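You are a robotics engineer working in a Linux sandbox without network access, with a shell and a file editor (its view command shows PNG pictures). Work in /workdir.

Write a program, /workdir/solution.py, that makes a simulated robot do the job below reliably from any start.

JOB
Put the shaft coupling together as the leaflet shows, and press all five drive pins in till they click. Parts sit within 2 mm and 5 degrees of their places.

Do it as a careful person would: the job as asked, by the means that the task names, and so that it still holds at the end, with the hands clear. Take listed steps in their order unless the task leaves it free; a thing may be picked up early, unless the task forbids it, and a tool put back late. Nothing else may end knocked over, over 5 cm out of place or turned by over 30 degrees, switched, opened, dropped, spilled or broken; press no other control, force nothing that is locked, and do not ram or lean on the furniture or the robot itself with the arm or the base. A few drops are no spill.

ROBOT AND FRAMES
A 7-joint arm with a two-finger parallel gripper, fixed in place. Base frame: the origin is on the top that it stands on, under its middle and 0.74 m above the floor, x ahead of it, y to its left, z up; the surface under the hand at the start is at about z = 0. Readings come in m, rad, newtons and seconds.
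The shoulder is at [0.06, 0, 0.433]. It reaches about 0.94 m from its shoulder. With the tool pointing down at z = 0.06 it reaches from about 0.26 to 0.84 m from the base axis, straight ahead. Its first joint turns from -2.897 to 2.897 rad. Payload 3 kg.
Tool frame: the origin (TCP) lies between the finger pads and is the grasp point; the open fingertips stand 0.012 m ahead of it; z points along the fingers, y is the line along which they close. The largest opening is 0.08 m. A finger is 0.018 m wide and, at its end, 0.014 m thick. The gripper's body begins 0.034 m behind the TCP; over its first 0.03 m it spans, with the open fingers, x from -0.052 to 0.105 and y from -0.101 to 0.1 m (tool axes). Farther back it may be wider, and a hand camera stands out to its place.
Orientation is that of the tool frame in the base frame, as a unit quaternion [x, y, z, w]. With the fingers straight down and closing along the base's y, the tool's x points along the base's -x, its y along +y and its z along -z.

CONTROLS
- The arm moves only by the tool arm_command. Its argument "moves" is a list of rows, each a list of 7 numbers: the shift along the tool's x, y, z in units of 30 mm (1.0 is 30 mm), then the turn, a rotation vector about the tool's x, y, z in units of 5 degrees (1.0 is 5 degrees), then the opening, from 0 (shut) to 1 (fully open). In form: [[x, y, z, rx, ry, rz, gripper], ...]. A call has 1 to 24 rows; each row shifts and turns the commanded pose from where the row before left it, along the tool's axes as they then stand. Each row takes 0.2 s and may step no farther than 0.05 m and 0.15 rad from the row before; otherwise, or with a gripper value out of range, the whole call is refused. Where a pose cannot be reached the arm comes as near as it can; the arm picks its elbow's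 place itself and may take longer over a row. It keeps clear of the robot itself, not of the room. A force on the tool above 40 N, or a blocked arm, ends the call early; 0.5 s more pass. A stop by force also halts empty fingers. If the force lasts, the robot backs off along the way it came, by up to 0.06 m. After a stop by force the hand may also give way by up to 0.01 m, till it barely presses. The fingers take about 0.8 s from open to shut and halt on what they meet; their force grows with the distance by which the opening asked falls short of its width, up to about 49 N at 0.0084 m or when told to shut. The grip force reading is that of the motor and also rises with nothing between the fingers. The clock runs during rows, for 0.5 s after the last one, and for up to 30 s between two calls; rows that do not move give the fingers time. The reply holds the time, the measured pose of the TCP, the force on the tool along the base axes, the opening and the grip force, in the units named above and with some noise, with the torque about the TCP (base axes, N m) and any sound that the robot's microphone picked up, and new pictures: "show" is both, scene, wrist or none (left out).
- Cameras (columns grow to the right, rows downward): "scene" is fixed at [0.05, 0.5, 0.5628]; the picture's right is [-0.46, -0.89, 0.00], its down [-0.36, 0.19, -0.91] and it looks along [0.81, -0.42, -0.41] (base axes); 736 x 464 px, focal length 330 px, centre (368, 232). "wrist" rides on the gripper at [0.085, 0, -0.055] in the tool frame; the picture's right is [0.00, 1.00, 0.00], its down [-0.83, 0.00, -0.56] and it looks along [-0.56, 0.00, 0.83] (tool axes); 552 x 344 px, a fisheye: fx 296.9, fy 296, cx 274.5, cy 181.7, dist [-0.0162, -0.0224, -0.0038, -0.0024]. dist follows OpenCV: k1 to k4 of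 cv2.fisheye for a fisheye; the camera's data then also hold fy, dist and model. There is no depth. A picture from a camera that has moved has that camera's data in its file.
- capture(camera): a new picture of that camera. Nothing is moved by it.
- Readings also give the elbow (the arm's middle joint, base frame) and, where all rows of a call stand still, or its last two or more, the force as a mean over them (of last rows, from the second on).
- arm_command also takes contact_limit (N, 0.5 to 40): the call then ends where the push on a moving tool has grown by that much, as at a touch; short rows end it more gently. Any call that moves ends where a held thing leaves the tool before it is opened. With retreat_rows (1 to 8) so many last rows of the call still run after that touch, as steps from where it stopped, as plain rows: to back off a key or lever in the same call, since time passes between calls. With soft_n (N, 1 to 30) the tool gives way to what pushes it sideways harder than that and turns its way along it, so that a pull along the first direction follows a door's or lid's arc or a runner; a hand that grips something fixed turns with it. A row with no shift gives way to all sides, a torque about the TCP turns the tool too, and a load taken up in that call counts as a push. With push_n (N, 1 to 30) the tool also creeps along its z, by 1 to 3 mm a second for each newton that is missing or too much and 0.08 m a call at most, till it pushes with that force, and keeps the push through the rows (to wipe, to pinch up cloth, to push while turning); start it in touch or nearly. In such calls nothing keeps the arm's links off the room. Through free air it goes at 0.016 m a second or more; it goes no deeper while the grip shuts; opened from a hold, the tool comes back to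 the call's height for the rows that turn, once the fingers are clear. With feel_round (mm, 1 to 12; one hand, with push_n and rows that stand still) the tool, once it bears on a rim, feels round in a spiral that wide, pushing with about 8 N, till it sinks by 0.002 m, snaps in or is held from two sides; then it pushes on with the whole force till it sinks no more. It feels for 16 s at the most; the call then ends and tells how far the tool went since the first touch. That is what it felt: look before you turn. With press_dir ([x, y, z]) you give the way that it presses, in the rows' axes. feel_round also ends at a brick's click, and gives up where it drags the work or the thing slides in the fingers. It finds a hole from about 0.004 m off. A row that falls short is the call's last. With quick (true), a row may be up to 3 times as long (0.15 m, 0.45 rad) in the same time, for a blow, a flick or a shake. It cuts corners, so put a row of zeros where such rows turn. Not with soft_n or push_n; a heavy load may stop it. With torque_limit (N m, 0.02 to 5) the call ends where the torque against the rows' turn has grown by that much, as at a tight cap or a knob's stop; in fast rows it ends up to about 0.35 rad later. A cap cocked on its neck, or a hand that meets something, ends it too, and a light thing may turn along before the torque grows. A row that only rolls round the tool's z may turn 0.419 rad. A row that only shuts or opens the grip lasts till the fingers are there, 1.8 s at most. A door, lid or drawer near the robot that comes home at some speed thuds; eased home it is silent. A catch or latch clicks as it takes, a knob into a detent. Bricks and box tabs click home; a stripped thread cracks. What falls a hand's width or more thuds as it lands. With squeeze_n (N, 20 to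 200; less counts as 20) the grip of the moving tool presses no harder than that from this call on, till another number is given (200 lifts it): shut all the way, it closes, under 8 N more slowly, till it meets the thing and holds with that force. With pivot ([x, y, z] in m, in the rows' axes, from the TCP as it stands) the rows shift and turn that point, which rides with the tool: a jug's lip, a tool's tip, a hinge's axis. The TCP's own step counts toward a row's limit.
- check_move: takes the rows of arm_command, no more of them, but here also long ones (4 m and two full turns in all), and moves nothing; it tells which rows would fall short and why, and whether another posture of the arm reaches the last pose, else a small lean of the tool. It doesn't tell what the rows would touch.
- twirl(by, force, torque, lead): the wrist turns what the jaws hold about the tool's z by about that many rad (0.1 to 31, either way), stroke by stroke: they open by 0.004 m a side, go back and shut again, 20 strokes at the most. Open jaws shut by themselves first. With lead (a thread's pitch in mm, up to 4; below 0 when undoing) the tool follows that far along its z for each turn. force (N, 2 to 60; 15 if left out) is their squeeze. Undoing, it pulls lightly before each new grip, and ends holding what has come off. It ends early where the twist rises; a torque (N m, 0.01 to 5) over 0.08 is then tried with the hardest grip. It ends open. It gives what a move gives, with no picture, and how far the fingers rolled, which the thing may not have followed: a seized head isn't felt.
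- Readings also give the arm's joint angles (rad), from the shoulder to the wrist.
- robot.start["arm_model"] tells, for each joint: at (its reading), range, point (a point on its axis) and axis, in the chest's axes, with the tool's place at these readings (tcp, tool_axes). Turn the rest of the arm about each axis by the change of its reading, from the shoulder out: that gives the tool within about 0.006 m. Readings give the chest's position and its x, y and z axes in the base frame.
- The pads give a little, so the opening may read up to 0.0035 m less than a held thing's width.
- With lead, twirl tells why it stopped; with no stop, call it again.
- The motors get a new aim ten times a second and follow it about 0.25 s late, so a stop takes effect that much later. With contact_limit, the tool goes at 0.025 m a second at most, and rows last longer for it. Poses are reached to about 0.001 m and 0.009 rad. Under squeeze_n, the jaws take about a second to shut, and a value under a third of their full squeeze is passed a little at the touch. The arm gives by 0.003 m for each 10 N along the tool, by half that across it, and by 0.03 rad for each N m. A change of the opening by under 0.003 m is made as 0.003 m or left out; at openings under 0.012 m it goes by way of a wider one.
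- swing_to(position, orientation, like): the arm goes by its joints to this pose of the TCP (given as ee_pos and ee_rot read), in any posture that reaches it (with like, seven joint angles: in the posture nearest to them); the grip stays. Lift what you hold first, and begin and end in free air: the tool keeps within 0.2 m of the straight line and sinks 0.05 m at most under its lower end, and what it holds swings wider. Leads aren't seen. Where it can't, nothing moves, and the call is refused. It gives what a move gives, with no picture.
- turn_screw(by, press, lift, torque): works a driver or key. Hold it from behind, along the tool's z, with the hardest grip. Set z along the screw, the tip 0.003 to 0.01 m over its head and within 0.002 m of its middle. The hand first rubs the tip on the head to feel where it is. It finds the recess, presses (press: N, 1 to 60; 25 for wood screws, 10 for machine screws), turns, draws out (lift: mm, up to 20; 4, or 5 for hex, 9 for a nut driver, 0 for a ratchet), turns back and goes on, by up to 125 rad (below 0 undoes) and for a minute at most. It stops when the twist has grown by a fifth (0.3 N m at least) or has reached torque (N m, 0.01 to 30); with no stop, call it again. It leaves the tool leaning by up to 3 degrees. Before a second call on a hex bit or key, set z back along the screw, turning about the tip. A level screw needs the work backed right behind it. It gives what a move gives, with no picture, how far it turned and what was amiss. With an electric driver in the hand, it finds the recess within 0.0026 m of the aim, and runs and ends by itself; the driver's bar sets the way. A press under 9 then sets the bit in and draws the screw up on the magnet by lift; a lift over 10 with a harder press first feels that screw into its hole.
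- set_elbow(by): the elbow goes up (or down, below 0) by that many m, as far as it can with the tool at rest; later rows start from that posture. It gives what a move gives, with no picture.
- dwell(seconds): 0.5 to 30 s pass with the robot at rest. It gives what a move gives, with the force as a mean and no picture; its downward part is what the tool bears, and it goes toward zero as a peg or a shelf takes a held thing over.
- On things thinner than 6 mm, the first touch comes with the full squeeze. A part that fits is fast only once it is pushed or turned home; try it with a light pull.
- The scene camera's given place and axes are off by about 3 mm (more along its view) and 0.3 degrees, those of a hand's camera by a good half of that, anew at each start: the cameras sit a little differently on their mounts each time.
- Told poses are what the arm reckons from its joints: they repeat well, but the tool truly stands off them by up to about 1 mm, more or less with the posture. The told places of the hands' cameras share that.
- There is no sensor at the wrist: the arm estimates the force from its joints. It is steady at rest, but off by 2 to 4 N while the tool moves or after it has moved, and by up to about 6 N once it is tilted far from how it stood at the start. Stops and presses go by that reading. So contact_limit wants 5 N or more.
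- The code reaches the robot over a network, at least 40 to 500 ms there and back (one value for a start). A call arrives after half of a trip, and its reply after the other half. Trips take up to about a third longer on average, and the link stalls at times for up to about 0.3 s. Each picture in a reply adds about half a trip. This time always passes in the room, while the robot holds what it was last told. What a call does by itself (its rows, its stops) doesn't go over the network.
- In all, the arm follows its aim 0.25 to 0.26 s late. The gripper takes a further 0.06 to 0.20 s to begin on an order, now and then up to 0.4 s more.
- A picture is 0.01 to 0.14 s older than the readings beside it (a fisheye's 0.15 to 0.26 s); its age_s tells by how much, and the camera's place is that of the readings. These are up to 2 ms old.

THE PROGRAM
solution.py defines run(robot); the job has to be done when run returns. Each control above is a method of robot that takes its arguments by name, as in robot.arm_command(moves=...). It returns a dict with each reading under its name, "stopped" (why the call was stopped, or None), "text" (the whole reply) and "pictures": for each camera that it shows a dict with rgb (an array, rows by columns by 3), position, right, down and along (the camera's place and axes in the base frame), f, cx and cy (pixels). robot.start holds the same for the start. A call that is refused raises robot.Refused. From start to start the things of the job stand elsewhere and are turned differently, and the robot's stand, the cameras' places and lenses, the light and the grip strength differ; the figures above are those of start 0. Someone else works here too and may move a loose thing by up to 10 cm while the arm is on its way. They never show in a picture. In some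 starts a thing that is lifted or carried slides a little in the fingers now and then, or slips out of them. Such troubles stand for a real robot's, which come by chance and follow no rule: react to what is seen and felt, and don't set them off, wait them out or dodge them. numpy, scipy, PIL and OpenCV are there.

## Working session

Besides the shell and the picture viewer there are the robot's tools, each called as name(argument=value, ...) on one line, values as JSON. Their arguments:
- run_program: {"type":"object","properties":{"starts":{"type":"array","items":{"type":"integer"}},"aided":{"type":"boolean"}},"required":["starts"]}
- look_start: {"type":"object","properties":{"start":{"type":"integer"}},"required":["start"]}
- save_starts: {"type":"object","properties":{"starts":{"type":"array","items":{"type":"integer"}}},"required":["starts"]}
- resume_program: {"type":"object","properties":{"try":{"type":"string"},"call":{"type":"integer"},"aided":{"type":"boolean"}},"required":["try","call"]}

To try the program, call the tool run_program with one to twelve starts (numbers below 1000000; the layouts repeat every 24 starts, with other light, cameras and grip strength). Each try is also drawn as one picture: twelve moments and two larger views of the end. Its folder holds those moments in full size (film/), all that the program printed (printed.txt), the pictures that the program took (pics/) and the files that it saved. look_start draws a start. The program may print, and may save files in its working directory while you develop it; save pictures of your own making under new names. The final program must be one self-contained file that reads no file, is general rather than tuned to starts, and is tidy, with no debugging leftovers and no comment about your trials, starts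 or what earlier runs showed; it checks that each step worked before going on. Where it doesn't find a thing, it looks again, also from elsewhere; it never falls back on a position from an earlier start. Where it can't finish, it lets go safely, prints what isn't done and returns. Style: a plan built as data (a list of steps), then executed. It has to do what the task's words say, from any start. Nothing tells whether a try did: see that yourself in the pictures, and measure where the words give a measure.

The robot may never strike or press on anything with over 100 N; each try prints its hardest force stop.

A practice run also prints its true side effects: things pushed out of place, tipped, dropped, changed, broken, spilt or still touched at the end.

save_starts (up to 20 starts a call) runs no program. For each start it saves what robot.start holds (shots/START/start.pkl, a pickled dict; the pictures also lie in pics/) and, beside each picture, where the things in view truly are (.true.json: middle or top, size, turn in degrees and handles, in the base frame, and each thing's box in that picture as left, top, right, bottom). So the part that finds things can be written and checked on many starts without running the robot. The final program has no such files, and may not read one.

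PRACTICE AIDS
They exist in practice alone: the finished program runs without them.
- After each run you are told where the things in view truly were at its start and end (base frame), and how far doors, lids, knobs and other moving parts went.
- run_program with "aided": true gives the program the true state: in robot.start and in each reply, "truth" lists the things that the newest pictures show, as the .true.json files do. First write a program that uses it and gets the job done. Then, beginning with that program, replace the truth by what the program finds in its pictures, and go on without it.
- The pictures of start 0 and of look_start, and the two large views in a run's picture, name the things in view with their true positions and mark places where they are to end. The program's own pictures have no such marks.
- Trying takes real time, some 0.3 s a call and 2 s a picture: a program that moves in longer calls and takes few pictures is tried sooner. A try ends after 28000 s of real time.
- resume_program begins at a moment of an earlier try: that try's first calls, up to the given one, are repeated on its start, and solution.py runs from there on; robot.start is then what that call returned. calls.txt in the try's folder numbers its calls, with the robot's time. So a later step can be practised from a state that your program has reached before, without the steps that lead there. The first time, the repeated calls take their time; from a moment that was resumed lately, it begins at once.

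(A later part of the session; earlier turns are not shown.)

View /workdir/pics/a.png

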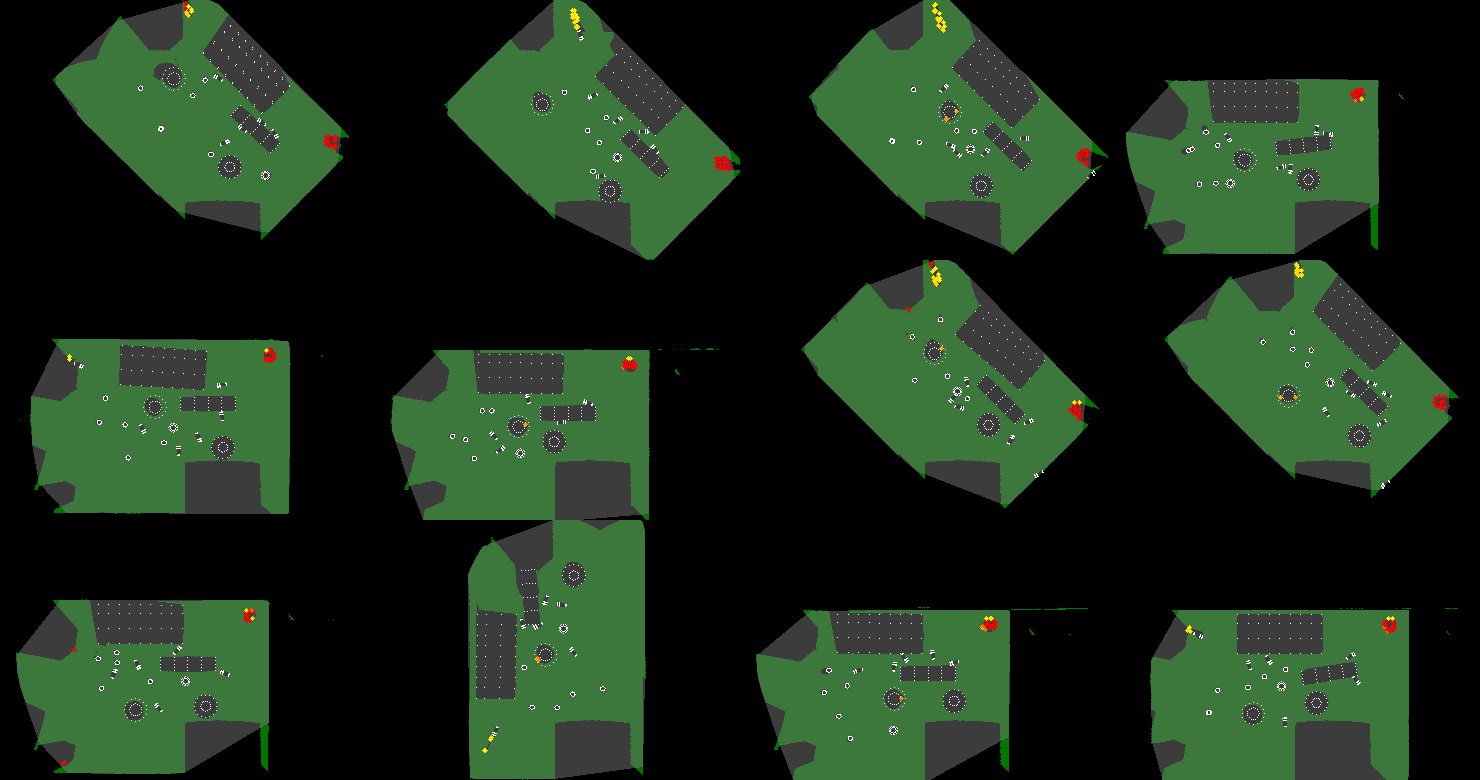

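View /workdir/pics/b.png

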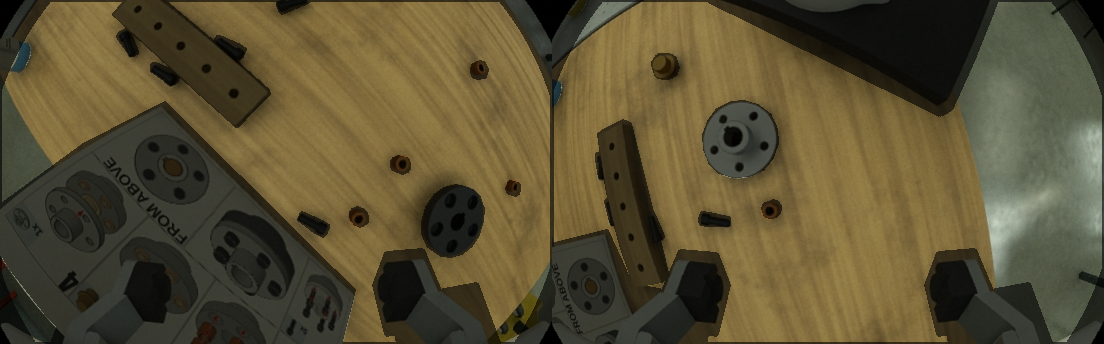

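```bash
cd /workdir && ls -la . src dev runs | head -80 && cat src/10_shapes.py src/20_view.py
```

```text
.:
total 44
drwxr-xr-x  8 agent agent 4096 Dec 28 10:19 .
drwxr-xr-x 22 root  root  4096 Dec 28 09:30 ..
drwxr-xr-x  2 agent agent 4096 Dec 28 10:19 dev
drwxr-xr-x  2 agent agent 4096 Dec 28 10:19 pics
drwxr-xr-x 19 agent agent 4096 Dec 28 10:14 runs
drwxr-xr-x 26 agent agent 4096 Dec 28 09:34 shots
-rw-r--r--  1 agent agent 4520 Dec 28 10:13 solution.py
drwxr-xr-x  2 agent agent 4096 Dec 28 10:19 src
drwxr-xr-x  3 agent agent 4096 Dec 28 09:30 start0

dev:
total 32
drwxr-xr-x 2 agent agent 4096 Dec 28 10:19 .
drwxr-xr-x 8 agent agent 4096 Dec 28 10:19 ..
-rw-r--r-- 1 agent agent 1921 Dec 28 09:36 base.py
-rw-r--r-- 1 agent agent 1439 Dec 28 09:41 cam.py
-rw-r--r-- 1 agent agent 1074 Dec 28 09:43 kin.py
-rw-r--r-- 1 agent agent  327 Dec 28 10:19 load.py
-rw-r--r-- 1 agent agent 2373 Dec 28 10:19 t_find.py
-rw-r--r-- 1 agent agent 1022 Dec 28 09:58 x.py

runs:
total 76
drwxr-xr-x 19 agent agent 4096 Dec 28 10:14 .
drwxr-xr-x  8 agent agent 4096 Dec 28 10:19 ..
drwxr-xr-x  4 agent agent 4096 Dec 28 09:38 003_start21
drwxr-xr-x  4 agent agent 4096 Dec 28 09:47 004_start2
drwxr-xr-x  4 agent agent 4096 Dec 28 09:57 005_start21
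drwxr-xr-x  4 agent agent 4096 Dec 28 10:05 006_start21
drwxr-xr-x  4 agent agent 4096 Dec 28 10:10 007_start21
drwxr-xr-x  4 agent agent 4096 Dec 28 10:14 008_start24
drwxr-xr-x  4 agent agent 4096 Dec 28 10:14 008_start25
drwxr-xr-x  4 agent agent 4096 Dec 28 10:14 008_start26
drwxr-xr-x  4 agent agent 4096 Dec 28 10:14 008_start27
drwxr-xr-x  4 agent agent 4096 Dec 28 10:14 008_start28
drwxr-xr-x  4 agent agent 4096 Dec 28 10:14 008_start29
drwxr-xr-x  4 agent agent 4096 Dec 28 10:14 008_start30
drwxr-xr-x  4 agent agent 4096 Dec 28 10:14 008_start31
drwxr-xr-x  4 agent agent 4096 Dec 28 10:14 008_start32
drwxr-xr-x  4 agent agent 4096 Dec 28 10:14 008_start33
drwxr-xr-x  4 agent agent 4096 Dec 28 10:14 008_start34
drwxr-xr-x  4 agent agent 4096 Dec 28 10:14 008_start35

src:
total 48
drwxr-xr-x 2 agent agent  4096 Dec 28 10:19 .
drwxr-xr-x 8 agent agent  4096 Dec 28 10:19 ..
-rw-r--r-- 1 agent agent  8940 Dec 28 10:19 10_shapes.py
-rw-r--r-- 1 agent agent  5340 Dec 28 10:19 20_view.py
-rw-r--r-- 1 agent agent  6312 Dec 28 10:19 30_fit.py
-rw-r--r-- 1 agent agent 10860 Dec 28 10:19 40_find.py
"""Assembles the pin-and-bush shaft coupling in the order of its leaflet.

The wrist camera maps the bench and then measures every part, and the hole it goes into, by
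fitting the part's outline to the edges in a close picture. A small planner chooses grips and arm
postures that keep clear of everything on the map. Pins lie flat, so they are picked with the hand
leaning one way and set into a hole with it leaning the other way. Units: metres, radians, newtons.
"""
from dataclasses import dataclass, field
from itertools import product

import cv2
import numpy as np
from scipy.spatial.transform import Rotation

DEG = np.pi / 180
UP = np.array([0.0, 0.0, 1.0])


class Setback(Exception):
    """A step didn't work out; it may be tried again after a new look."""


# ---------------------------------------------------------------------------------------------
# Poses (4 x 4 matrices, or stacks of them)
# ---------------------------------------------------------------------------------------------

def shift(x=0.0, y=0.0, z=0.0):
    x, y, z = np.broadcast_arrays(x, y, z)
    pose = np.tile(np.eye(4), x.shape + (1, 1))
    pose[..., :3, 3] = np.stack([x, y, z], -1)
    return pose


def turn(axis, angle):
    """Rotation about the x (0), y (1) or z (2) axis."""
    angle = np.asarray(angle, float)
    pose = np.tile(np.eye(4), angle.shape + (1, 1))
    i, j = (axis + 1) % 3, (axis + 2) % 3
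    pose[..., i, i] = pose[..., j, j] = np.cos(angle)
    pose[..., j, i], pose[..., i, j] = np.sin(angle), -np.sin(angle)
    return pose


def spot(x, y, yaw, z=0.0):
    return shift(x, y, z) @ turn(2, yaw)


def apply(pose, points):
    return np.asarray(points) @ np.swapaxes(pose[..., :3, :3], -1, -2) + pose[..., None, :3, 3]


def inverse(pose):
    return np.linalg.inv(pose)


def nudge(pose, change, about):
    """The pose, turned about a point by change[3:] and then shifted by change[:3]."""
    motion = np.eye(4)
    motion[:3, :3] = Rotation.from_rotvec(change[3:]).as_matrix()
    motion[:3, 3] = about + change[:3] - motion[:3, :3] @ about
    return motion @ pose


def heading(vector):
    return np.arctan2(vector[..., 1], vector[..., 0])


def wrap(angle, period=2 * np.pi):
    return (angle + period / 2) % period - period / 2


def ring(radius, z, count, phase=0.0, centre=(0.0, 0.0)):
    angle = phase + np.arange(count) * 2 * np.pi / count
    return np.stack([centre[0] + radius * np.cos(angle), centre[1] + radius * np.sin(angle),
                     np.full(count, z)], -1)


def lattice(xs, ys, zs):
    return np.array(list(product(xs, ys, zs)), float)


# ---------------------------------------------------------------------------------------------
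# Shapes. A part's origin is the middle of its lower end (a pin's tip) and z runs along its axis.
# The x axis of a coupling half points at its keyway.
# ---------------------------------------------------------------------------------------------

@dataclass
class Shape:
    drums: list = field(default_factory=list)   # stacked cylinders: (radius, from z, to z, chamfers)
    boxes: list = field(default_factory=list)   # (low corner, high corner)
    holes: list = field(default_factory=list)   # mouths: (x, y, z, radius, +1 facing up or -1 down)
    slope: float = 0.0                          # of the axis, when the part lies on the bench
    lying_z: float = 0.0                        # height of the origin then

    @property
    def length(self):
        return self.drums[-1][2] if self.drums else self.boxes[0][1][2]

    def skin(self):
        """Points that span the shape."""
        rings = [ring(r, z, 16) for r, z0, z1, _ in self.drums for z in (z0, z1)]
        return np.vstack(rings + [lattice(*np.linspace(low, high, 5).T) for low, high in self.boxes])


BOLT_CIRCLE = ring(0.040, 0.0, 5)[:, :2]
BLOCK_HOLES = np.stack([np.arange(-2, 3) * 0.052, np.zeros(5)], -1)
STEEL_TOP, POCKET_FLOOR, COLLAR_TOP, FLANGE, BLOCK_TOP = 0.046, 0.030, 0.050, 0.012, 0.026
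LEAFLET_HALF_WIDTH, LEAFLET_HEIGHT, LEAFLET_RUN, LEAFLET_DEPTH = 0.21, 0.265, 0.150, 0.193

SHAPES = {
    "steel": Shape(drums=[(0.030, 0.0, 0.026, (0.0, 0.0)), (0.056, 0.026, STEEL_TOP, (0.0007, 0.0007))],
                   holes=[(0, 0, STEEL_TOP, 0.0153, 1)] + [(x, y, STEEL_TOP, 0.0118, 1) for x, y in BOLT_CIRCLE]),
    "alloy": Shape(drums=[(0.056, 0.0, FLANGE, (0.0007, 0.0007)), (0.024, FLANGE, 0.038, (0.0, 0.0007))],
                   holes=[(0, 0, 0.038, 0.0153, 1)] + [(x, y, FLANGE, 0.0067, 1) for x, y in BOLT_CIRCLE]),
    "plug": Shape(drums=[(0.0145, 0.0, 0.018, (0.0013, 0.0)), (0.021, 0.018, 0.022, (0.0006, 0.0006)),
                         (0.0145, 0.022, 0.040, (0.0, 0.0013))], slope=0.37, lying_z=0.0128),
    "bush": Shape(drums=[(0.011, 0.0, 0.020, (0.001, 0.001))],
                  holes=[(0, 0, 0.020, 0.0062, 1), (0, 0, 0.0, 0.0062, -1)], lying_z=0.011),
    "pin": Shape(drums=[(0.0058, 0.0, 0.032, (0.0013, 0.0)), (0.009, 0.032, 0.043, (0.0004, 0.0007))],
                 slope=0.098, lying_z=0.0057),
    "block": Shape(boxes=[((-0.136, -0.032, 0.0), (0.136, 0.032, BLOCK_TOP))],
                   holes=[(x, y, BLOCK_TOP, 0.0065, 1) for x, y in BLOCK_HOLES]),
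}
STAND = Shape(boxes=[((-0.19, -0.145, 0.068), (0.152, 0.222, 0.10))])
LEAFLET_SKIN = np.array([[x, y * LEAFLET_HALF_WIDTH, z] for y in np.linspace(-1, 1, 9) for x, z in
                         [(0, 0), (LEAFLET_RUN / 2, LEAFLET_HEIGHT / 2), (LEAFLET_RUN, LEAFLET_HEIGHT),
                          (LEAFLET_DEPTH, 0)]])


def laid_down(kind):
    """Pose of a lying part in the frame of its spot: its middle over the origin, its top end towards +x."""
    shape = SHAPES[kind]
    return shift(-shape.length / 2 * np.cos(shape.slope), 0, shape.lying_z) @ turn(1, np.pi / 2 - shape.slope)


@dataclass(eq=False)
class Thing:
    kind: str
    pose: np.ndarray
    host: "Thing" = None    # what it sits in or on; None on the bare bench
    hole: int = None        # which of the host's holes
    done: bool = False

    @property
    def shape(self):
        return SHAPES[self.kind]

    @property
    def middle(self):
        return self.pose[:3, 3] + self.pose[:3, 2] * self.shape.length / 2

    @property
    def lying(self):
        return self.pose[2, 2] < 0.7

    @property
    def yaw(self):
        return heading(self.pose[:3, 2 if self.lying else 0])


def shadowed(shape, eye, points, grow):
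    """Which points the shape hides from the eye (all in the shape's frame)."""
    rays = points - eye
    rays = np.where(np.abs(rays) < 1e-9, 1e-9, rays)
    hidden = np.zeros(len(points), bool)
    for radius, z0, z1, chamfers in shape.drums:
        slim = grow - (max(chamfers) if grow < 0 else 0)
        a, b = (rays[:, :2] ** 2).sum(1), rays[:, :2] @ eye[:2]
        root = b * b - a * (eye[:2] @ eye[:2] - (radius + slim) ** 2)
        span = np.sqrt(np.maximum(root, 0))
        ends = np.sort(np.stack([z0 - grow - eye[2], z1 + grow - eye[2]])[:, None] / rays[:, 2], 0)
        enter, leave = np.maximum((-b - span) / a, ends[0]), np.minimum((-b + span) / a, ends[1])
        hidden |= (root > 0) & (np.maximum(enter, 0) < np.minimum(leave, 1))
    for low, high in shape.boxes:
        ends = np.sort(np.stack([np.array(low) - grow - eye, np.array(high) + grow - eye])[:, None] / rays, 0)
        hidden |= np.maximum(ends[0].max(1), 0) < np.minimum(ends[1].min(1), 1)
    return hidden


def outline(shape, eye):
    """Points and tangents of the silhouette and the holes' mouths, seen from the eye (shape's frame)."""
    points, tangents = [], []

    def add_rim(radius, z, centre, wanted):
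        count = int(np.clip(radius * 4000, 28, 120))
        rim, outward = ring(radius, z, count, centre=centre), ring(1.0, 0.0, count)
        keep = wanted(((eye - rim) * outward).sum(1), eye[2] - z)
        points.append(rim[keep])
        tangents.append(np.cross(UP, outward[keep]))

    for radius, z0, z1, chamfers in shape.drums:
        for z, sign, chamfer in ((z0, -1, chamfers[0]), (z1, 1, chamfers[1])):
            if chamfer:
                add_rim(radius - chamfer, z, (0, 0), lambda out, up: sign * up * (out + sign * up) < 0)
                add_rim(radius, z - sign * chamfer, (0, 0), lambda out, up: out * (out + sign * up) < 0)
        distance = np.hypot(*eye[:2])
        if distance > radius * 1.3:
            heights = np.arange(z0 + 0.002, z1 - 0.0015, 0.0015)
            for angle in heading(eye) + np.array([-1, 1]) * np.arccos(radius / distance):
                points.append(lattice([radius * np.cos(angle)], [radius * np.sin(angle)], heights).reshape(-1, 3))
                tangents.append(np.tile(UP, (len(heights), 1)))
    for x, y, z, radius, facing in shape.holes:
        add_rim(radius, z, (x, y), lambda out, up: np.full(len(out), facing * up > 0.012))
    points, tangents = np.vstack(points), np.vstack(tangents)
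    seen = ~shadowed(shape, eye, points, -0.0002)
    return points[seen], tangents[seen]


# ---------------------------------------------------------------------------------------------
# Pictures
# ---------------------------------------------------------------------------------------------

def log_colour(rgb):
    """Redness, yellowness and brightness, as logarithms: exposure and colour cast only offset them."""
    red, green, blue = np.moveaxis(np.log(cv2.GaussianBlur(rgb.astype(np.float32), (0, 0), 1.0) + 3), -1, 0)
    return np.stack([red - green, green - blue, green], -1)


def wood_colour(pictures):
    """The bench top's redness and yellowness: the commonest warm colour."""
    colours = np.vstack([log_colour(p["rgb"])[::3, ::3, :2].reshape(-1, 2) for p in pictures])
    warm = colours[(colours[:, 0] > 0.05) & (colours[:, 1] > 0.25)]
    return np.median(warm if len(warm) else colours, 0)


def ramp(values, off, on):
    return np.clip((values - off) / (on - off), 0, 1).astype(np.float32)


def sample(image, pixels):
    """The image's values at any array of pixel positions."""
    flat = np.asarray(pixels, np.float32).reshape(-1, 2)
    padded = np.zeros((-(-max(len(flat), 1) // 512) * 512, 2), np.float32)
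    padded[:len(flat)] = flat
    values = cv2.remap(image, padded.reshape(-1, 512, 2), None, cv2.INTER_LINEAR)
    return values.reshape((-1,) + image.shape[2:])[:len(flat)].reshape(pixels.shape[:-1] + image.shape[2:])


class View:
    """A wrist picture with its camera model and its pixels sorted into colour classes."""

    def __init__(self, picture, tool, opening, wood, mount_error):
        self.tool, self.rgb = tool, picture["rgb"]
        left, _, right = np.linalg.svd(np.array([picture["right"], picture["down"], picture["along"]]).T)
        self.told = shift(*picture["position"])
        self.told[:3, :3] = left @ right
        self.focal = np.array([picture["f"], picture.get("fy", picture["f"])])
        self.centre = np.array([picture["cx"], picture["cy"]])
        self.bend = np.append(np.array(picture["dist"])[::-1], 1.0)
        self.remount(mount_error)

        red, yellow, bright = np.moveaxis(log_colour(self.rgb) - np.append(wood, 0), -1, 0)
        woody = ramp(np.abs(red), 0.13, 0.08) * ramp(np.abs(yellow), 0.24, 0.15)
        bright = bright - np.median(bright[woody > 0.5] if (woody > 0.5).mean() > 0.02 else bright)
        grey, dark = ramp(yellow, -0.15, -0.28), ramp(bright, -0.40, -0.70)
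        self.brightness = bright.astype(np.float32)
        self.classes = {
            "wood": woody * ramp(bright, -1.0, -0.7),
            "grey": grey,
            "pale": grey * ramp(bright, -0.15, 0.05),
            "dull": grey * ramp(bright, 0.20, 0.0),
            "black": dark * ramp(yellow, 0.02, -0.12),
            "bore": dark * ramp(yellow, -0.18, -0.06),
            "orange": ramp(red, 0.07, 0.15) * ramp(yellow, 0.0, 0.08),
            "brass": ramp(yellow, 0.12, 0.22) * ramp(red - 0.3 * yellow, 0.13, 0.07),
        }
        mix = np.array([[0.4, 1.0, 0.5], [0.5, -1.0, 0.5], [0.1, 0.0, -1.0]], np.float32)
        self.contrast = self.rgb.astype(np.float32) @ mix / np.float32(np.median(self.rgb[..., 1]) + 10)

        rows, columns = np.indices(bright.shape)
        self.pixels = np.stack([columns, rows], -1).astype(float)
        self.clear = (np.linalg.norm((self.pixels - self.centre) / self.focal, axis=-1) < 0.97).astype(np.float32)
        self.clear[:2] = self.clear[-2:] = self.clear[:, :2] = self.clear[:, -2:] = 0
        for side in (-1, 1):
            for xs, ys, zs in (((-0.0095, 0.0095), (-0.0005, 0.0145), (-0.011, 0.012)),
                               ((-0.011, 0.012), (0.004, 0.029), (-0.045, -0.009))):
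                self.cover(self.clear, apply(tool, lattice(xs, side * (opening / 2 + np.array(ys)), zs)), 2)

    def remount(self, mount_error):
        """Allow for the way the camera sits on its mount (a shift and a turn, in the tool's axes)."""
        told = inverse(self.tool) @ self.told
        self.pose = self.tool @ nudge(told, mount_error, told[:3, 3])
        self.eye = self.pose[:3, 3]

    def project(self, points):
        local = (points - self.eye) @ self.pose[:3, :3]
        aside = np.hypot(local[..., 0], local[..., 1]) + 1e-12
        angle = np.arctan2(aside, local[..., 2])
        scale = angle * np.polyval(self.bend, np.minimum(angle, 1.1) ** 2) / aside
        return local[..., :2] * scale[..., None] * self.focal + self.centre

    def on_plane(self, pixels, z):
        """Where the pixels' rays meet the level plane at height z."""
        offset = (pixels - self.centre) / self.focal
        bent = np.linalg.norm(offset, axis=-1, keepdims=True) + 1e-12
        angle = bent
        for _ in range(6):
            angle = bent / np.polyval(self.bend, np.minimum(angle, 1.1) ** 2)
        rays = np.concatenate([offset * np.sin(angle) / bent, np.cos(angle)], -1) @ self.pose[:3, :3].T
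        return self.eye + rays * (z - self.eye[2]) / np.minimum(rays[..., 2:], -1e-3)

    def cover(self, mask, points, margin):
        """Blank, in the mask, the patch that these points span."""
        ahead = (points - self.eye) @ self.pose[:3, 2] > 0
        if ahead.sum() >= 3:
            hull = cv2.convexHull(np.round(self.project(points[ahead])).astype(np.int32))
            cv2.fillConvexPoly(mask, hull, 0)
            cv2.polylines(mask, [hull], True, 0, 2 * margin)
```

```bash
cd /workdir && cat src/30_fit.py src/40_find.py
```

```text
# ---------------------------------------------------------------------------------------------
# Fine measurement: fitting a thing's outline to the edges in close pictures
# ---------------------------------------------------------------------------------------------

EDGE_STEP = 0.5     # pixels between samples across an edge
EDGE_FLOOR = 0.035  # contrast per pixel below which there is no edge


class Edges:
    """A thing's visible outline in one view, with the picture's edge strength across it."""

    def __init__(self, view, thing, others, reach):
        local, tangents = outline(thing.shape, apply(inverse(thing.pose), [view.eye])[0])
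        points, tangents = apply(thing.pose, local), tangents @ thing.pose[:3, :3].T
        seen = sample(view.clear, view.project(points)) > 0.99
        for other in others:
            back = inverse(other.pose)
            grow = -0.0005 if other is thing.host else 0.0007
            seen &= ~shadowed(other.shape, apply(back, [view.eye])[0], apply(back, points), grow)
        self.points, tangents = points[seen], tangents[seen]
        self.pixels = view.project(self.points)
        along = view.project(self.points + 1e-4 * tangents) - self.pixels
        along /= np.linalg.norm(along, axis=1, keepdims=True) + 1e-12
        across = along[:, ::-1] * [1, -1]
        # Pixels by which the outline moves across itself, per metre that a point moves.
        self.gain = np.stack([((view.project(self.points + 1e-5 * axis) - self.pixels) * across).sum(1) / 1e-5
                              for axis in np.eye(3)], -1)
        self.offsets = np.arange(-reach, reach + 0.01, EDGE_STEP)
        steps = np.arange(-reach - 1, reach + 1.01, EDGE_STEP)
        line = self.pixels[:, None] + steps[:, None] * across[:, None]
        profile = sum(sample(view.contrast, line + side * along[:, None]) for side in (-1.5, -0.5, 0.5, 1.5)) / 4
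        slope = (profile[:, 4:] - profile[:, :-4] + profile[:, 3:-1] - profile[:, 1:-3]) / 3
        self.strength = np.linalg.norm(slope, axis=-1)

    def jacobian(self, about, axes):
        """Pixels of motion across the outline per shift along, and turn about, the given axes."""
        return np.hstack([self.gain @ axes, np.cross(self.points - about, self.gain) @ axes])

    def nearest(self, spread):
        """Offset of the likeliest edge from each outline point, and how much to trust it."""
        power, rows = self.strength, np.arange(len(self.points))
        peak = (power[:, 1:-1] >= power[:, :-2]) & (power[:, 1:-1] > power[:, 2:])
        merit = peak * power[:, 1:-1] * np.exp(-0.5 * (self.offsets[1:-1] / spread) ** 2)
        best = merit.argmax(1) + 1
        before, top, after = power[rows, best - 1], power[rows, best], power[rows, best + 1]
        fraction = np.clip(0.5 * (after - before) / np.maximum(2 * top - before - after, 1e-9), -0.5, 0.5)
        return self.offsets[best] + EDGE_STEP * fraction, peak.any(1) * ramp(top, EDGE_FLOOR, 3 * EDGE_FLOOR)


def vote(thing, view, others, axes, search):
    """The pose, within the search ranges, at which most of the outline lies on edges."""
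    distance = np.linalg.norm(thing.middle - view.eye)
    reach = int(np.clip(1.5 * view.focal[0] * np.max(search[:3]) / distance, 6, 36))
    edges = Edges(view, thing, others, reach)
    if len(edges.points) < 12:
        return thing.pose
    jacobian = edges.jacobian(thing.middle, axes)
    counts = np.clip(search * np.sqrt((jacobian ** 2).mean(0)) / 1.2, 0, 9).round().astype(int)
    changes = np.array(list(product(*[np.linspace(-s, s, 2 * n + 1) if n else [0.0] for s, n in zip(search, counts)])))
    index = np.clip(np.round((changes @ jacobian.T + reach) / EDGE_STEP).astype(int), 0, len(edges.offsets) - 1)
    merit = np.sqrt(np.minimum(edges.strength, 0.3))[np.arange(len(edges.points)), index].mean(1)
    best = changes[np.argmax(merit * (1 - 0.03 * ((changes / np.maximum(search, 1e-9)) ** 2).sum(1)))]
    return nudge(thing.pose, np.append(axes @ best[:3], axes @ best[3:]), thing.middle)


def fit(thing, views, others, doubt, axes=np.eye(3), search=None, mount_error=None):
    """Fit a copy of the thing to the views. Returns its pose and the share of its outline that was found.

    doubt is how far the pose may be off (standard deviations of shifts along and turns about the
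    axes). With mount_error, that array is fitted too, in place.
    """
    trial = Thing(thing.kind, thing.pose, thing.host)
    if search is not None:
        trial.pose = vote(trial, views[0], others, axes, np.array(search))
    doubt = np.maximum(np.append(doubt, np.zeros(6) if mount_error is None else MOUNT_DOUBT), 1e-7)
    support = 0.0
    for spread in (3.0, 2.5, 2.0, 1.5, 1.2, 1.2, 1.2) if mount_error is None else np.linspace(7, 1.2, 12):
        rows, offsets, trust = [], [], []
        for view in views:
            edges = Edges(view, trial, others, int(2 * spread + 1))
            offset, weight = edges.nearest(spread)
            rows.append(np.hstack([edges.jacobian(trial.middle, axes), -edges.jacobian(view.eye, view.tool[:3, :3])]))
            offsets.append(offset)
            trust.append(weight)
        rows, offsets, trust = np.vstack(rows) * doubt, np.concatenate(offsets), np.concatenate(trust)
        if len(offsets) < 12:
            return thing.pose, 0.0
        support = float(np.mean((trust > 0) & (np.abs(offsets) < 1.3)))
        turned = Rotation.from_matrix(trial.pose[:3, :3] @ thing.pose[:3, :3].T).as_rotvec()
        drift = np.concatenate([(trial.middle - thing.middle) @ axes, turned @ axes,
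                                np.zeros(6) if mount_error is None else mount_error]) / doubt
        drift[doubt <= 1e-7] = 0
        step = np.zeros(12)
        for _ in range(4):
            weight = trust / (1 + ((offsets - rows @ step) / (0.5 * spread)) ** 2) / 1.5 ** 2
            step = np.linalg.solve((rows.T * weight) @ rows + np.eye(12), (rows.T * weight) @ offsets - drift)
        step *= doubt
        trial.pose = nudge(trial.pose, np.append(axes @ step[:3], axes @ step[3:6]), trial.middle)
        if mount_error is not None:
            mount_error += step[6:]
            for view in views:
                view.remount(mount_error)
    return trial.pose, support


MOUNT_DOUBT = np.array([0.002] * 3 + [0.2 * DEG] * 3)


# ---------------------------------------------------------------------------------------------
# Finding things: colour patterns, tried wherever their colour shows in pictures from high up
# ---------------------------------------------------------------------------------------------

@dataclass
class Pattern:
    kind: str
    colour: str             # class of the points inside
    inside: np.ndarray      # in the frame of the thing's spot
    border: str             # class that the points outside have ("+...") or lack ("-...")
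    outside: np.ndarray
    yaws: np.ndarray
    spacing: float          # between the places tried
    needs: float            # least score
    rest: np.ndarray = field(default_factory=lambda: np.eye(4))   # the thing's pose on its spot

    @property
    def height(self):
        return self.inside[:, 2].mean()


def side_view(kind):
    """Points inside and around a lying part."""
    shape, inside, outside = SHAPES[kind], [], []
    for radius, z0, z1, _ in shape.drums:
        heights = np.linspace(z0 + 0.002, z1 - 0.002, max(int((z1 - z0) / 0.004), 1))
        inside.append(lattice([0], np.array([-1, 0, 1]) * (radius - 0.0028), heights))
        outside.append(lattice([0], np.array([-1, 1]) * (radius + 0.0035), heights))
    outside.append(lattice([0], [-0.004, 0, 0.004], [-0.005, shape.length + 0.005]))
    return [apply(laid_down(kind), np.vstack(points)) for points in (inside, outside)]


def round_pattern(kind, colour, inside, outside, needs, spacing=0.004):
    border = "-grey" if colour in ("pale", "dull") else "-" + colour
    return Pattern(kind, colour, np.vstack(inside), border, outside, np.zeros(1), spacing, needs)


def lying_pattern(kind, colour, needs):
    inside, outside = side_view(kind)
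    return Pattern(kind, colour, inside, "-" + colour, outside, np.arange(0, 360, 15) * DEG, 0.004, needs,
                   laid_down(kind))


def leaflet_pattern():
    def on_sheet(ys, heights):
        return np.array([[z * LEAFLET_RUN / LEAFLET_HEIGHT, y, z] for y in ys for z in heights])
    across, edge = np.linspace(-0.2, 0.2, 13), LEAFLET_HALF_WIDTH
    inside = [on_sheet(across, [0.004, 0.01]), on_sheet([-edge + 0.005, edge - 0.005], np.linspace(0.01, 0.12, 8))]
    outside = [lattice([-0.004, -0.012], across, [0]), on_sheet([-edge - 0.006, edge + 0.006], np.linspace(0, 0.06, 8))]
    return Pattern("leaflet", "pale", np.vstack(inside), "+wood", np.vstack(outside), None, 0.012, 0.5)


PATTERNS = {
    "leaflet": leaflet_pattern(),
    "steel": round_pattern("steel", "dull", [ring(0.053, STEEL_TOP, 20), ring(0.025, STEEL_TOP, 10)],
                           ring(0.063, 0.040, 20), 0.5, 0.007),
    "alloy": round_pattern("alloy", "pale", [ring(0.052, FLANGE, 20), ring(0.030, FLANGE, 10)],
                           ring(0.061, 0.008, 20), 0.5, 0.007),
    "block": Pattern("block", "bore", np.vstack([ring(0.003, BLOCK_TOP, 4, centre=c) for c in BLOCK_HOLES]), "+wood",
                     np.vstack([ring(0.012, BLOCK_TOP, 6, centre=c) for c in BLOCK_HOLES]),
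                     np.arange(0, 180, 3) * DEG, 0.004, 0.55),
    "plug": round_pattern("plug", "brass", [ring(0.017, 0.021, 12), ring(0.007, 0.036, 6)], ring(0.028, 0.02, 12), 0.6),
    "bush": round_pattern("bush", "orange", [ring(0.0085, 0.018, 12)], ring(0.018, 0.011, 12), 0.5, 0.003),
    "pin": lying_pattern("pin", "black", 0.5),
    "lying plug": lying_pattern("plug", "brass", 0.6),
    "lying bush": lying_pattern("bush", "orange", 0.5),
}


class Search:
    """Finds things in a set of views; what has been found is blanked out for the later searches."""

    def __init__(self, views):
        self.views, self.masks = views, [view.clear.copy() for view in views]
        self.blank(STAND.skin(), 4)
        self.blank(np.vstack([ring(0.12, z, 12, centre=(0.05, 0.0)) for z in (0.1, 0.25)]), 4)

    def blank(self, points, margin=1):
        for view, mask in zip(self.views, self.masks):
            view.cover(mask, points, margin)

    def scores(self, pattern, spots):
        """For each (x, y, yaw): how well the pattern fits, near and steep views counting most."""
        points = apply(spot(*spots.T), np.vstack([pattern.inside, pattern.outside]))
        count = len(pattern.inside)
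        match, weight = np.zeros(points.shape[:2]), np.zeros(points.shape[:2])
        for view, mask in zip(self.views, self.masks):
            steep = view.eye[2] / np.hypot(view.eye[2], np.linalg.norm(spots[:, :2] - view.eye[:2], axis=1))
            near = steep > 0.55
            if near.any():
                pixels = view.project(points[near])
                seen = sample(mask, pixels) * steep[near, None] ** 6
                border = sample(view.classes[pattern.border[1:]], pixels[:, count:])
                match[near] += seen * np.hstack([sample(view.classes[pattern.colour], pixels[:, :count]),
                                                 border if pattern.border[0] == "+" else 1 - border])
                weight[near] += seen
        known = np.minimum(weight / 0.03, 1)
        agree = known * match / np.maximum(weight, 1e-9)
        inside, outside = [(agree[:, part].sum(1) + unseen * (1 - known[:, part]).sum(1)) / known[:, part].shape[1]
                           for part, unseen in ((slice(0, count), 0.3), (slice(count, None), 0.6))]
        return inside + outside - 1

    def seeds(self, pattern):
        """Places (x, y, yaw) worth trying."""
        found = []
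        for view, mask in zip(self.views, self.masks):
            likely = (view.classes[pattern.colour] > 0.5) & (mask > 0)
            if pattern.yaws is None:
                likely &= cv2.dilate(view.classes["wood"], np.ones((5, 5))) > 0.5
            pixels = view.pixels[likely]
            places = view.on_plane(pixels, 0.0 if pattern.yaws is None else pattern.height)
            yaws = np.zeros(len(pixels))
            if pattern.yaws is None:    # an edge towards the wood: it faces the way that the wood lies
                wood = cv2.GaussianBlur(view.classes["wood"], (0, 0), 5)
                slope = np.stack(np.gradient(wood)[::-1], -1)[likely]
                slope /= np.linalg.norm(slope, axis=1, keepdims=True) + 1e-9
                yaws = heading(view.on_plane(pixels + slope[:, ::-1] * [1, -1], 0.0) - places) + np.pi / 2
                yaws += np.pi * (np.cos(yaws - heading(view.on_plane(pixels - slope, 0.0) - places)) < 0)
            near = np.linalg.norm(places[:, :2] - view.eye[:2], axis=1) < 1.3 * view.eye[2]
            found.append(np.column_stack([places[:, :2], yaws])[near])
        found = np.vstack(found)
        if pattern.kind in ("steel", "alloy", "bush", "plug") and len(found):    # their middles are hollow
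            radius = np.linalg.norm(pattern.inside[:, :2], axis=1).min()
            found = np.vstack([found[::3] + offset for offset in ring(radius, 0, 4)] + [found])
        found = found[np.unique(np.round(found[:, :2] / pattern.spacing), axis=0, return_index=True)[1]]
        if pattern.yaws is None:
            return found
        return (found[:, None] + lattice([0], [0], pattern.yaws)).reshape(-1, 3)

    def climb(self, pattern, place):
        size = np.linalg.norm(pattern.inside[:, :2], axis=1).max()
        turning = pattern.yaws is None or len(pattern.yaws) > 1
        steps = lattice([0, -1, 1], [0, -1, 1], [0, -1 / size, 1 / size] if turning else [0])
        for stride in pattern.spacing * np.array([1, 1, 0.5, 0.5, 0.5, 0.25, 0.25, 0.12, 0.12]):
            scores = self.scores(pattern, place + steps * stride)
            place = place + steps[scores.argmax()] * stride
        return scores.max(), place

    def find(self, pattern, most, allowed=lambda places: np.ones(len(places), bool)):
        """Up to so many finds, the best first, as (score, pose)."""
        seeds = self.seeds(pattern)
        seeds = seeds[allowed(seeds[:, :2])]
        finds = []
        while len(seeds) and len(finds) < most:
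            scores = np.concatenate([self.scores(pattern, seeds[i:i + 4000]) for i in range(0, len(seeds), 4000)])
            order = np.argsort(-scores)[:(scores > pattern.needs - 0.35).sum()][:4000]
            if not len(order):
                break
            seeds = seeds[order]
            score, place = max((self.climb(pattern, seed) for seed in seeds[:5]), key=lambda found: found[0])
            if score < pattern.needs:
                break
            pose = spot(*place) @ pattern.rest
            self.blank(apply(pose, LEAFLET_SKIN if pattern.kind == "leaflet" else SHAPES[pattern.kind].skin()))
            finds.append((score, pose))
        return finds

    def seen_as_wood(self, points):
        """For each point: whether a view sees wood behind it, and whether any view sees it at all."""
        wood, seen = np.zeros(points.shape[:-1], bool), np.zeros(points.shape[:-1], bool)
        for view, mask in zip(self.views, self.masks):
            pixels = view.project(points)
            steep = np.linalg.norm(points[..., :2] - view.eye[:2], axis=-1) < 1.7 * (view.eye[2] - points[..., 2])
            here = steep & (sample(mask, pixels) > 0.99)
            wood |= here & (sample(view.classes["wood"], pixels) > 0.5)
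            seen |= here
        return wood, seen


CELL, MAP_REACH = 0.005, 1.15
FLOOR_GRID = lattice(*[np.arange(-MAP_REACH, MAP_REACH, CELL)] * 2, [0]).reshape(round(2 * MAP_REACH / CELL), -1, 3)


def map_lookup(grid, places):
    index = np.clip(np.round((places + MAP_REACH) / CELL).astype(int), 0, len(grid) - 1)
    return grid[index[..., 0], index[..., 1]]


def bench_map(search):
    """For each cell of the map, how far it lies inside the bench's edge."""
    wood = cv2.morphologyEx(search.seen_as_wood(FLOOR_GRID)[0].astype(np.uint8), cv2.MORPH_OPEN, np.ones((9, 9)))
    contours = cv2.findContours(wood, cv2.RETR_EXTERNAL, cv2.CHAIN_APPROX_SIMPLE)[0]
    if not contours:
        raise Setback("no bench top in sight")
    bench = np.zeros_like(wood)
    cv2.fillConvexPoly(bench, cv2.convexHull(max(contours, key=cv2.contourArea)), 1)
    return cv2.distanceTransform(bench, cv2.DIST_L2, 5) * CELL


def clutter(search, inland):
    """Whatever else stands on the bench, as posts (x, y, height): each ends where wood shows behind it."""
    wood, seen = search.seen_as_wood(FLOOR_GRID)
    covered = cv2.morphologyEx((seen & ~wood & (inland > 0.015)).astype(np.uint8), cv2.MORPH_OPEN, np.ones((2, 2)))
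    cells = FLOOR_GRID[covered > 0]
    if not len(cells):
        return np.zeros((0, 3))
    levels = np.arange(0.015, 0.26, 0.015)
    free = search.seen_as_wood(cells[:, None] + lattice([0], [0], levels))[0]
    cells[:, 2] = np.where(free.any(1), levels[free.argmax(1)], levels[-1])
    cells = cells[np.argsort(-cells[:, 2])]
    return cells[np.unique(np.round(cells[:, :2] / 0.02), axis=0, return_index=True)[1]]
```

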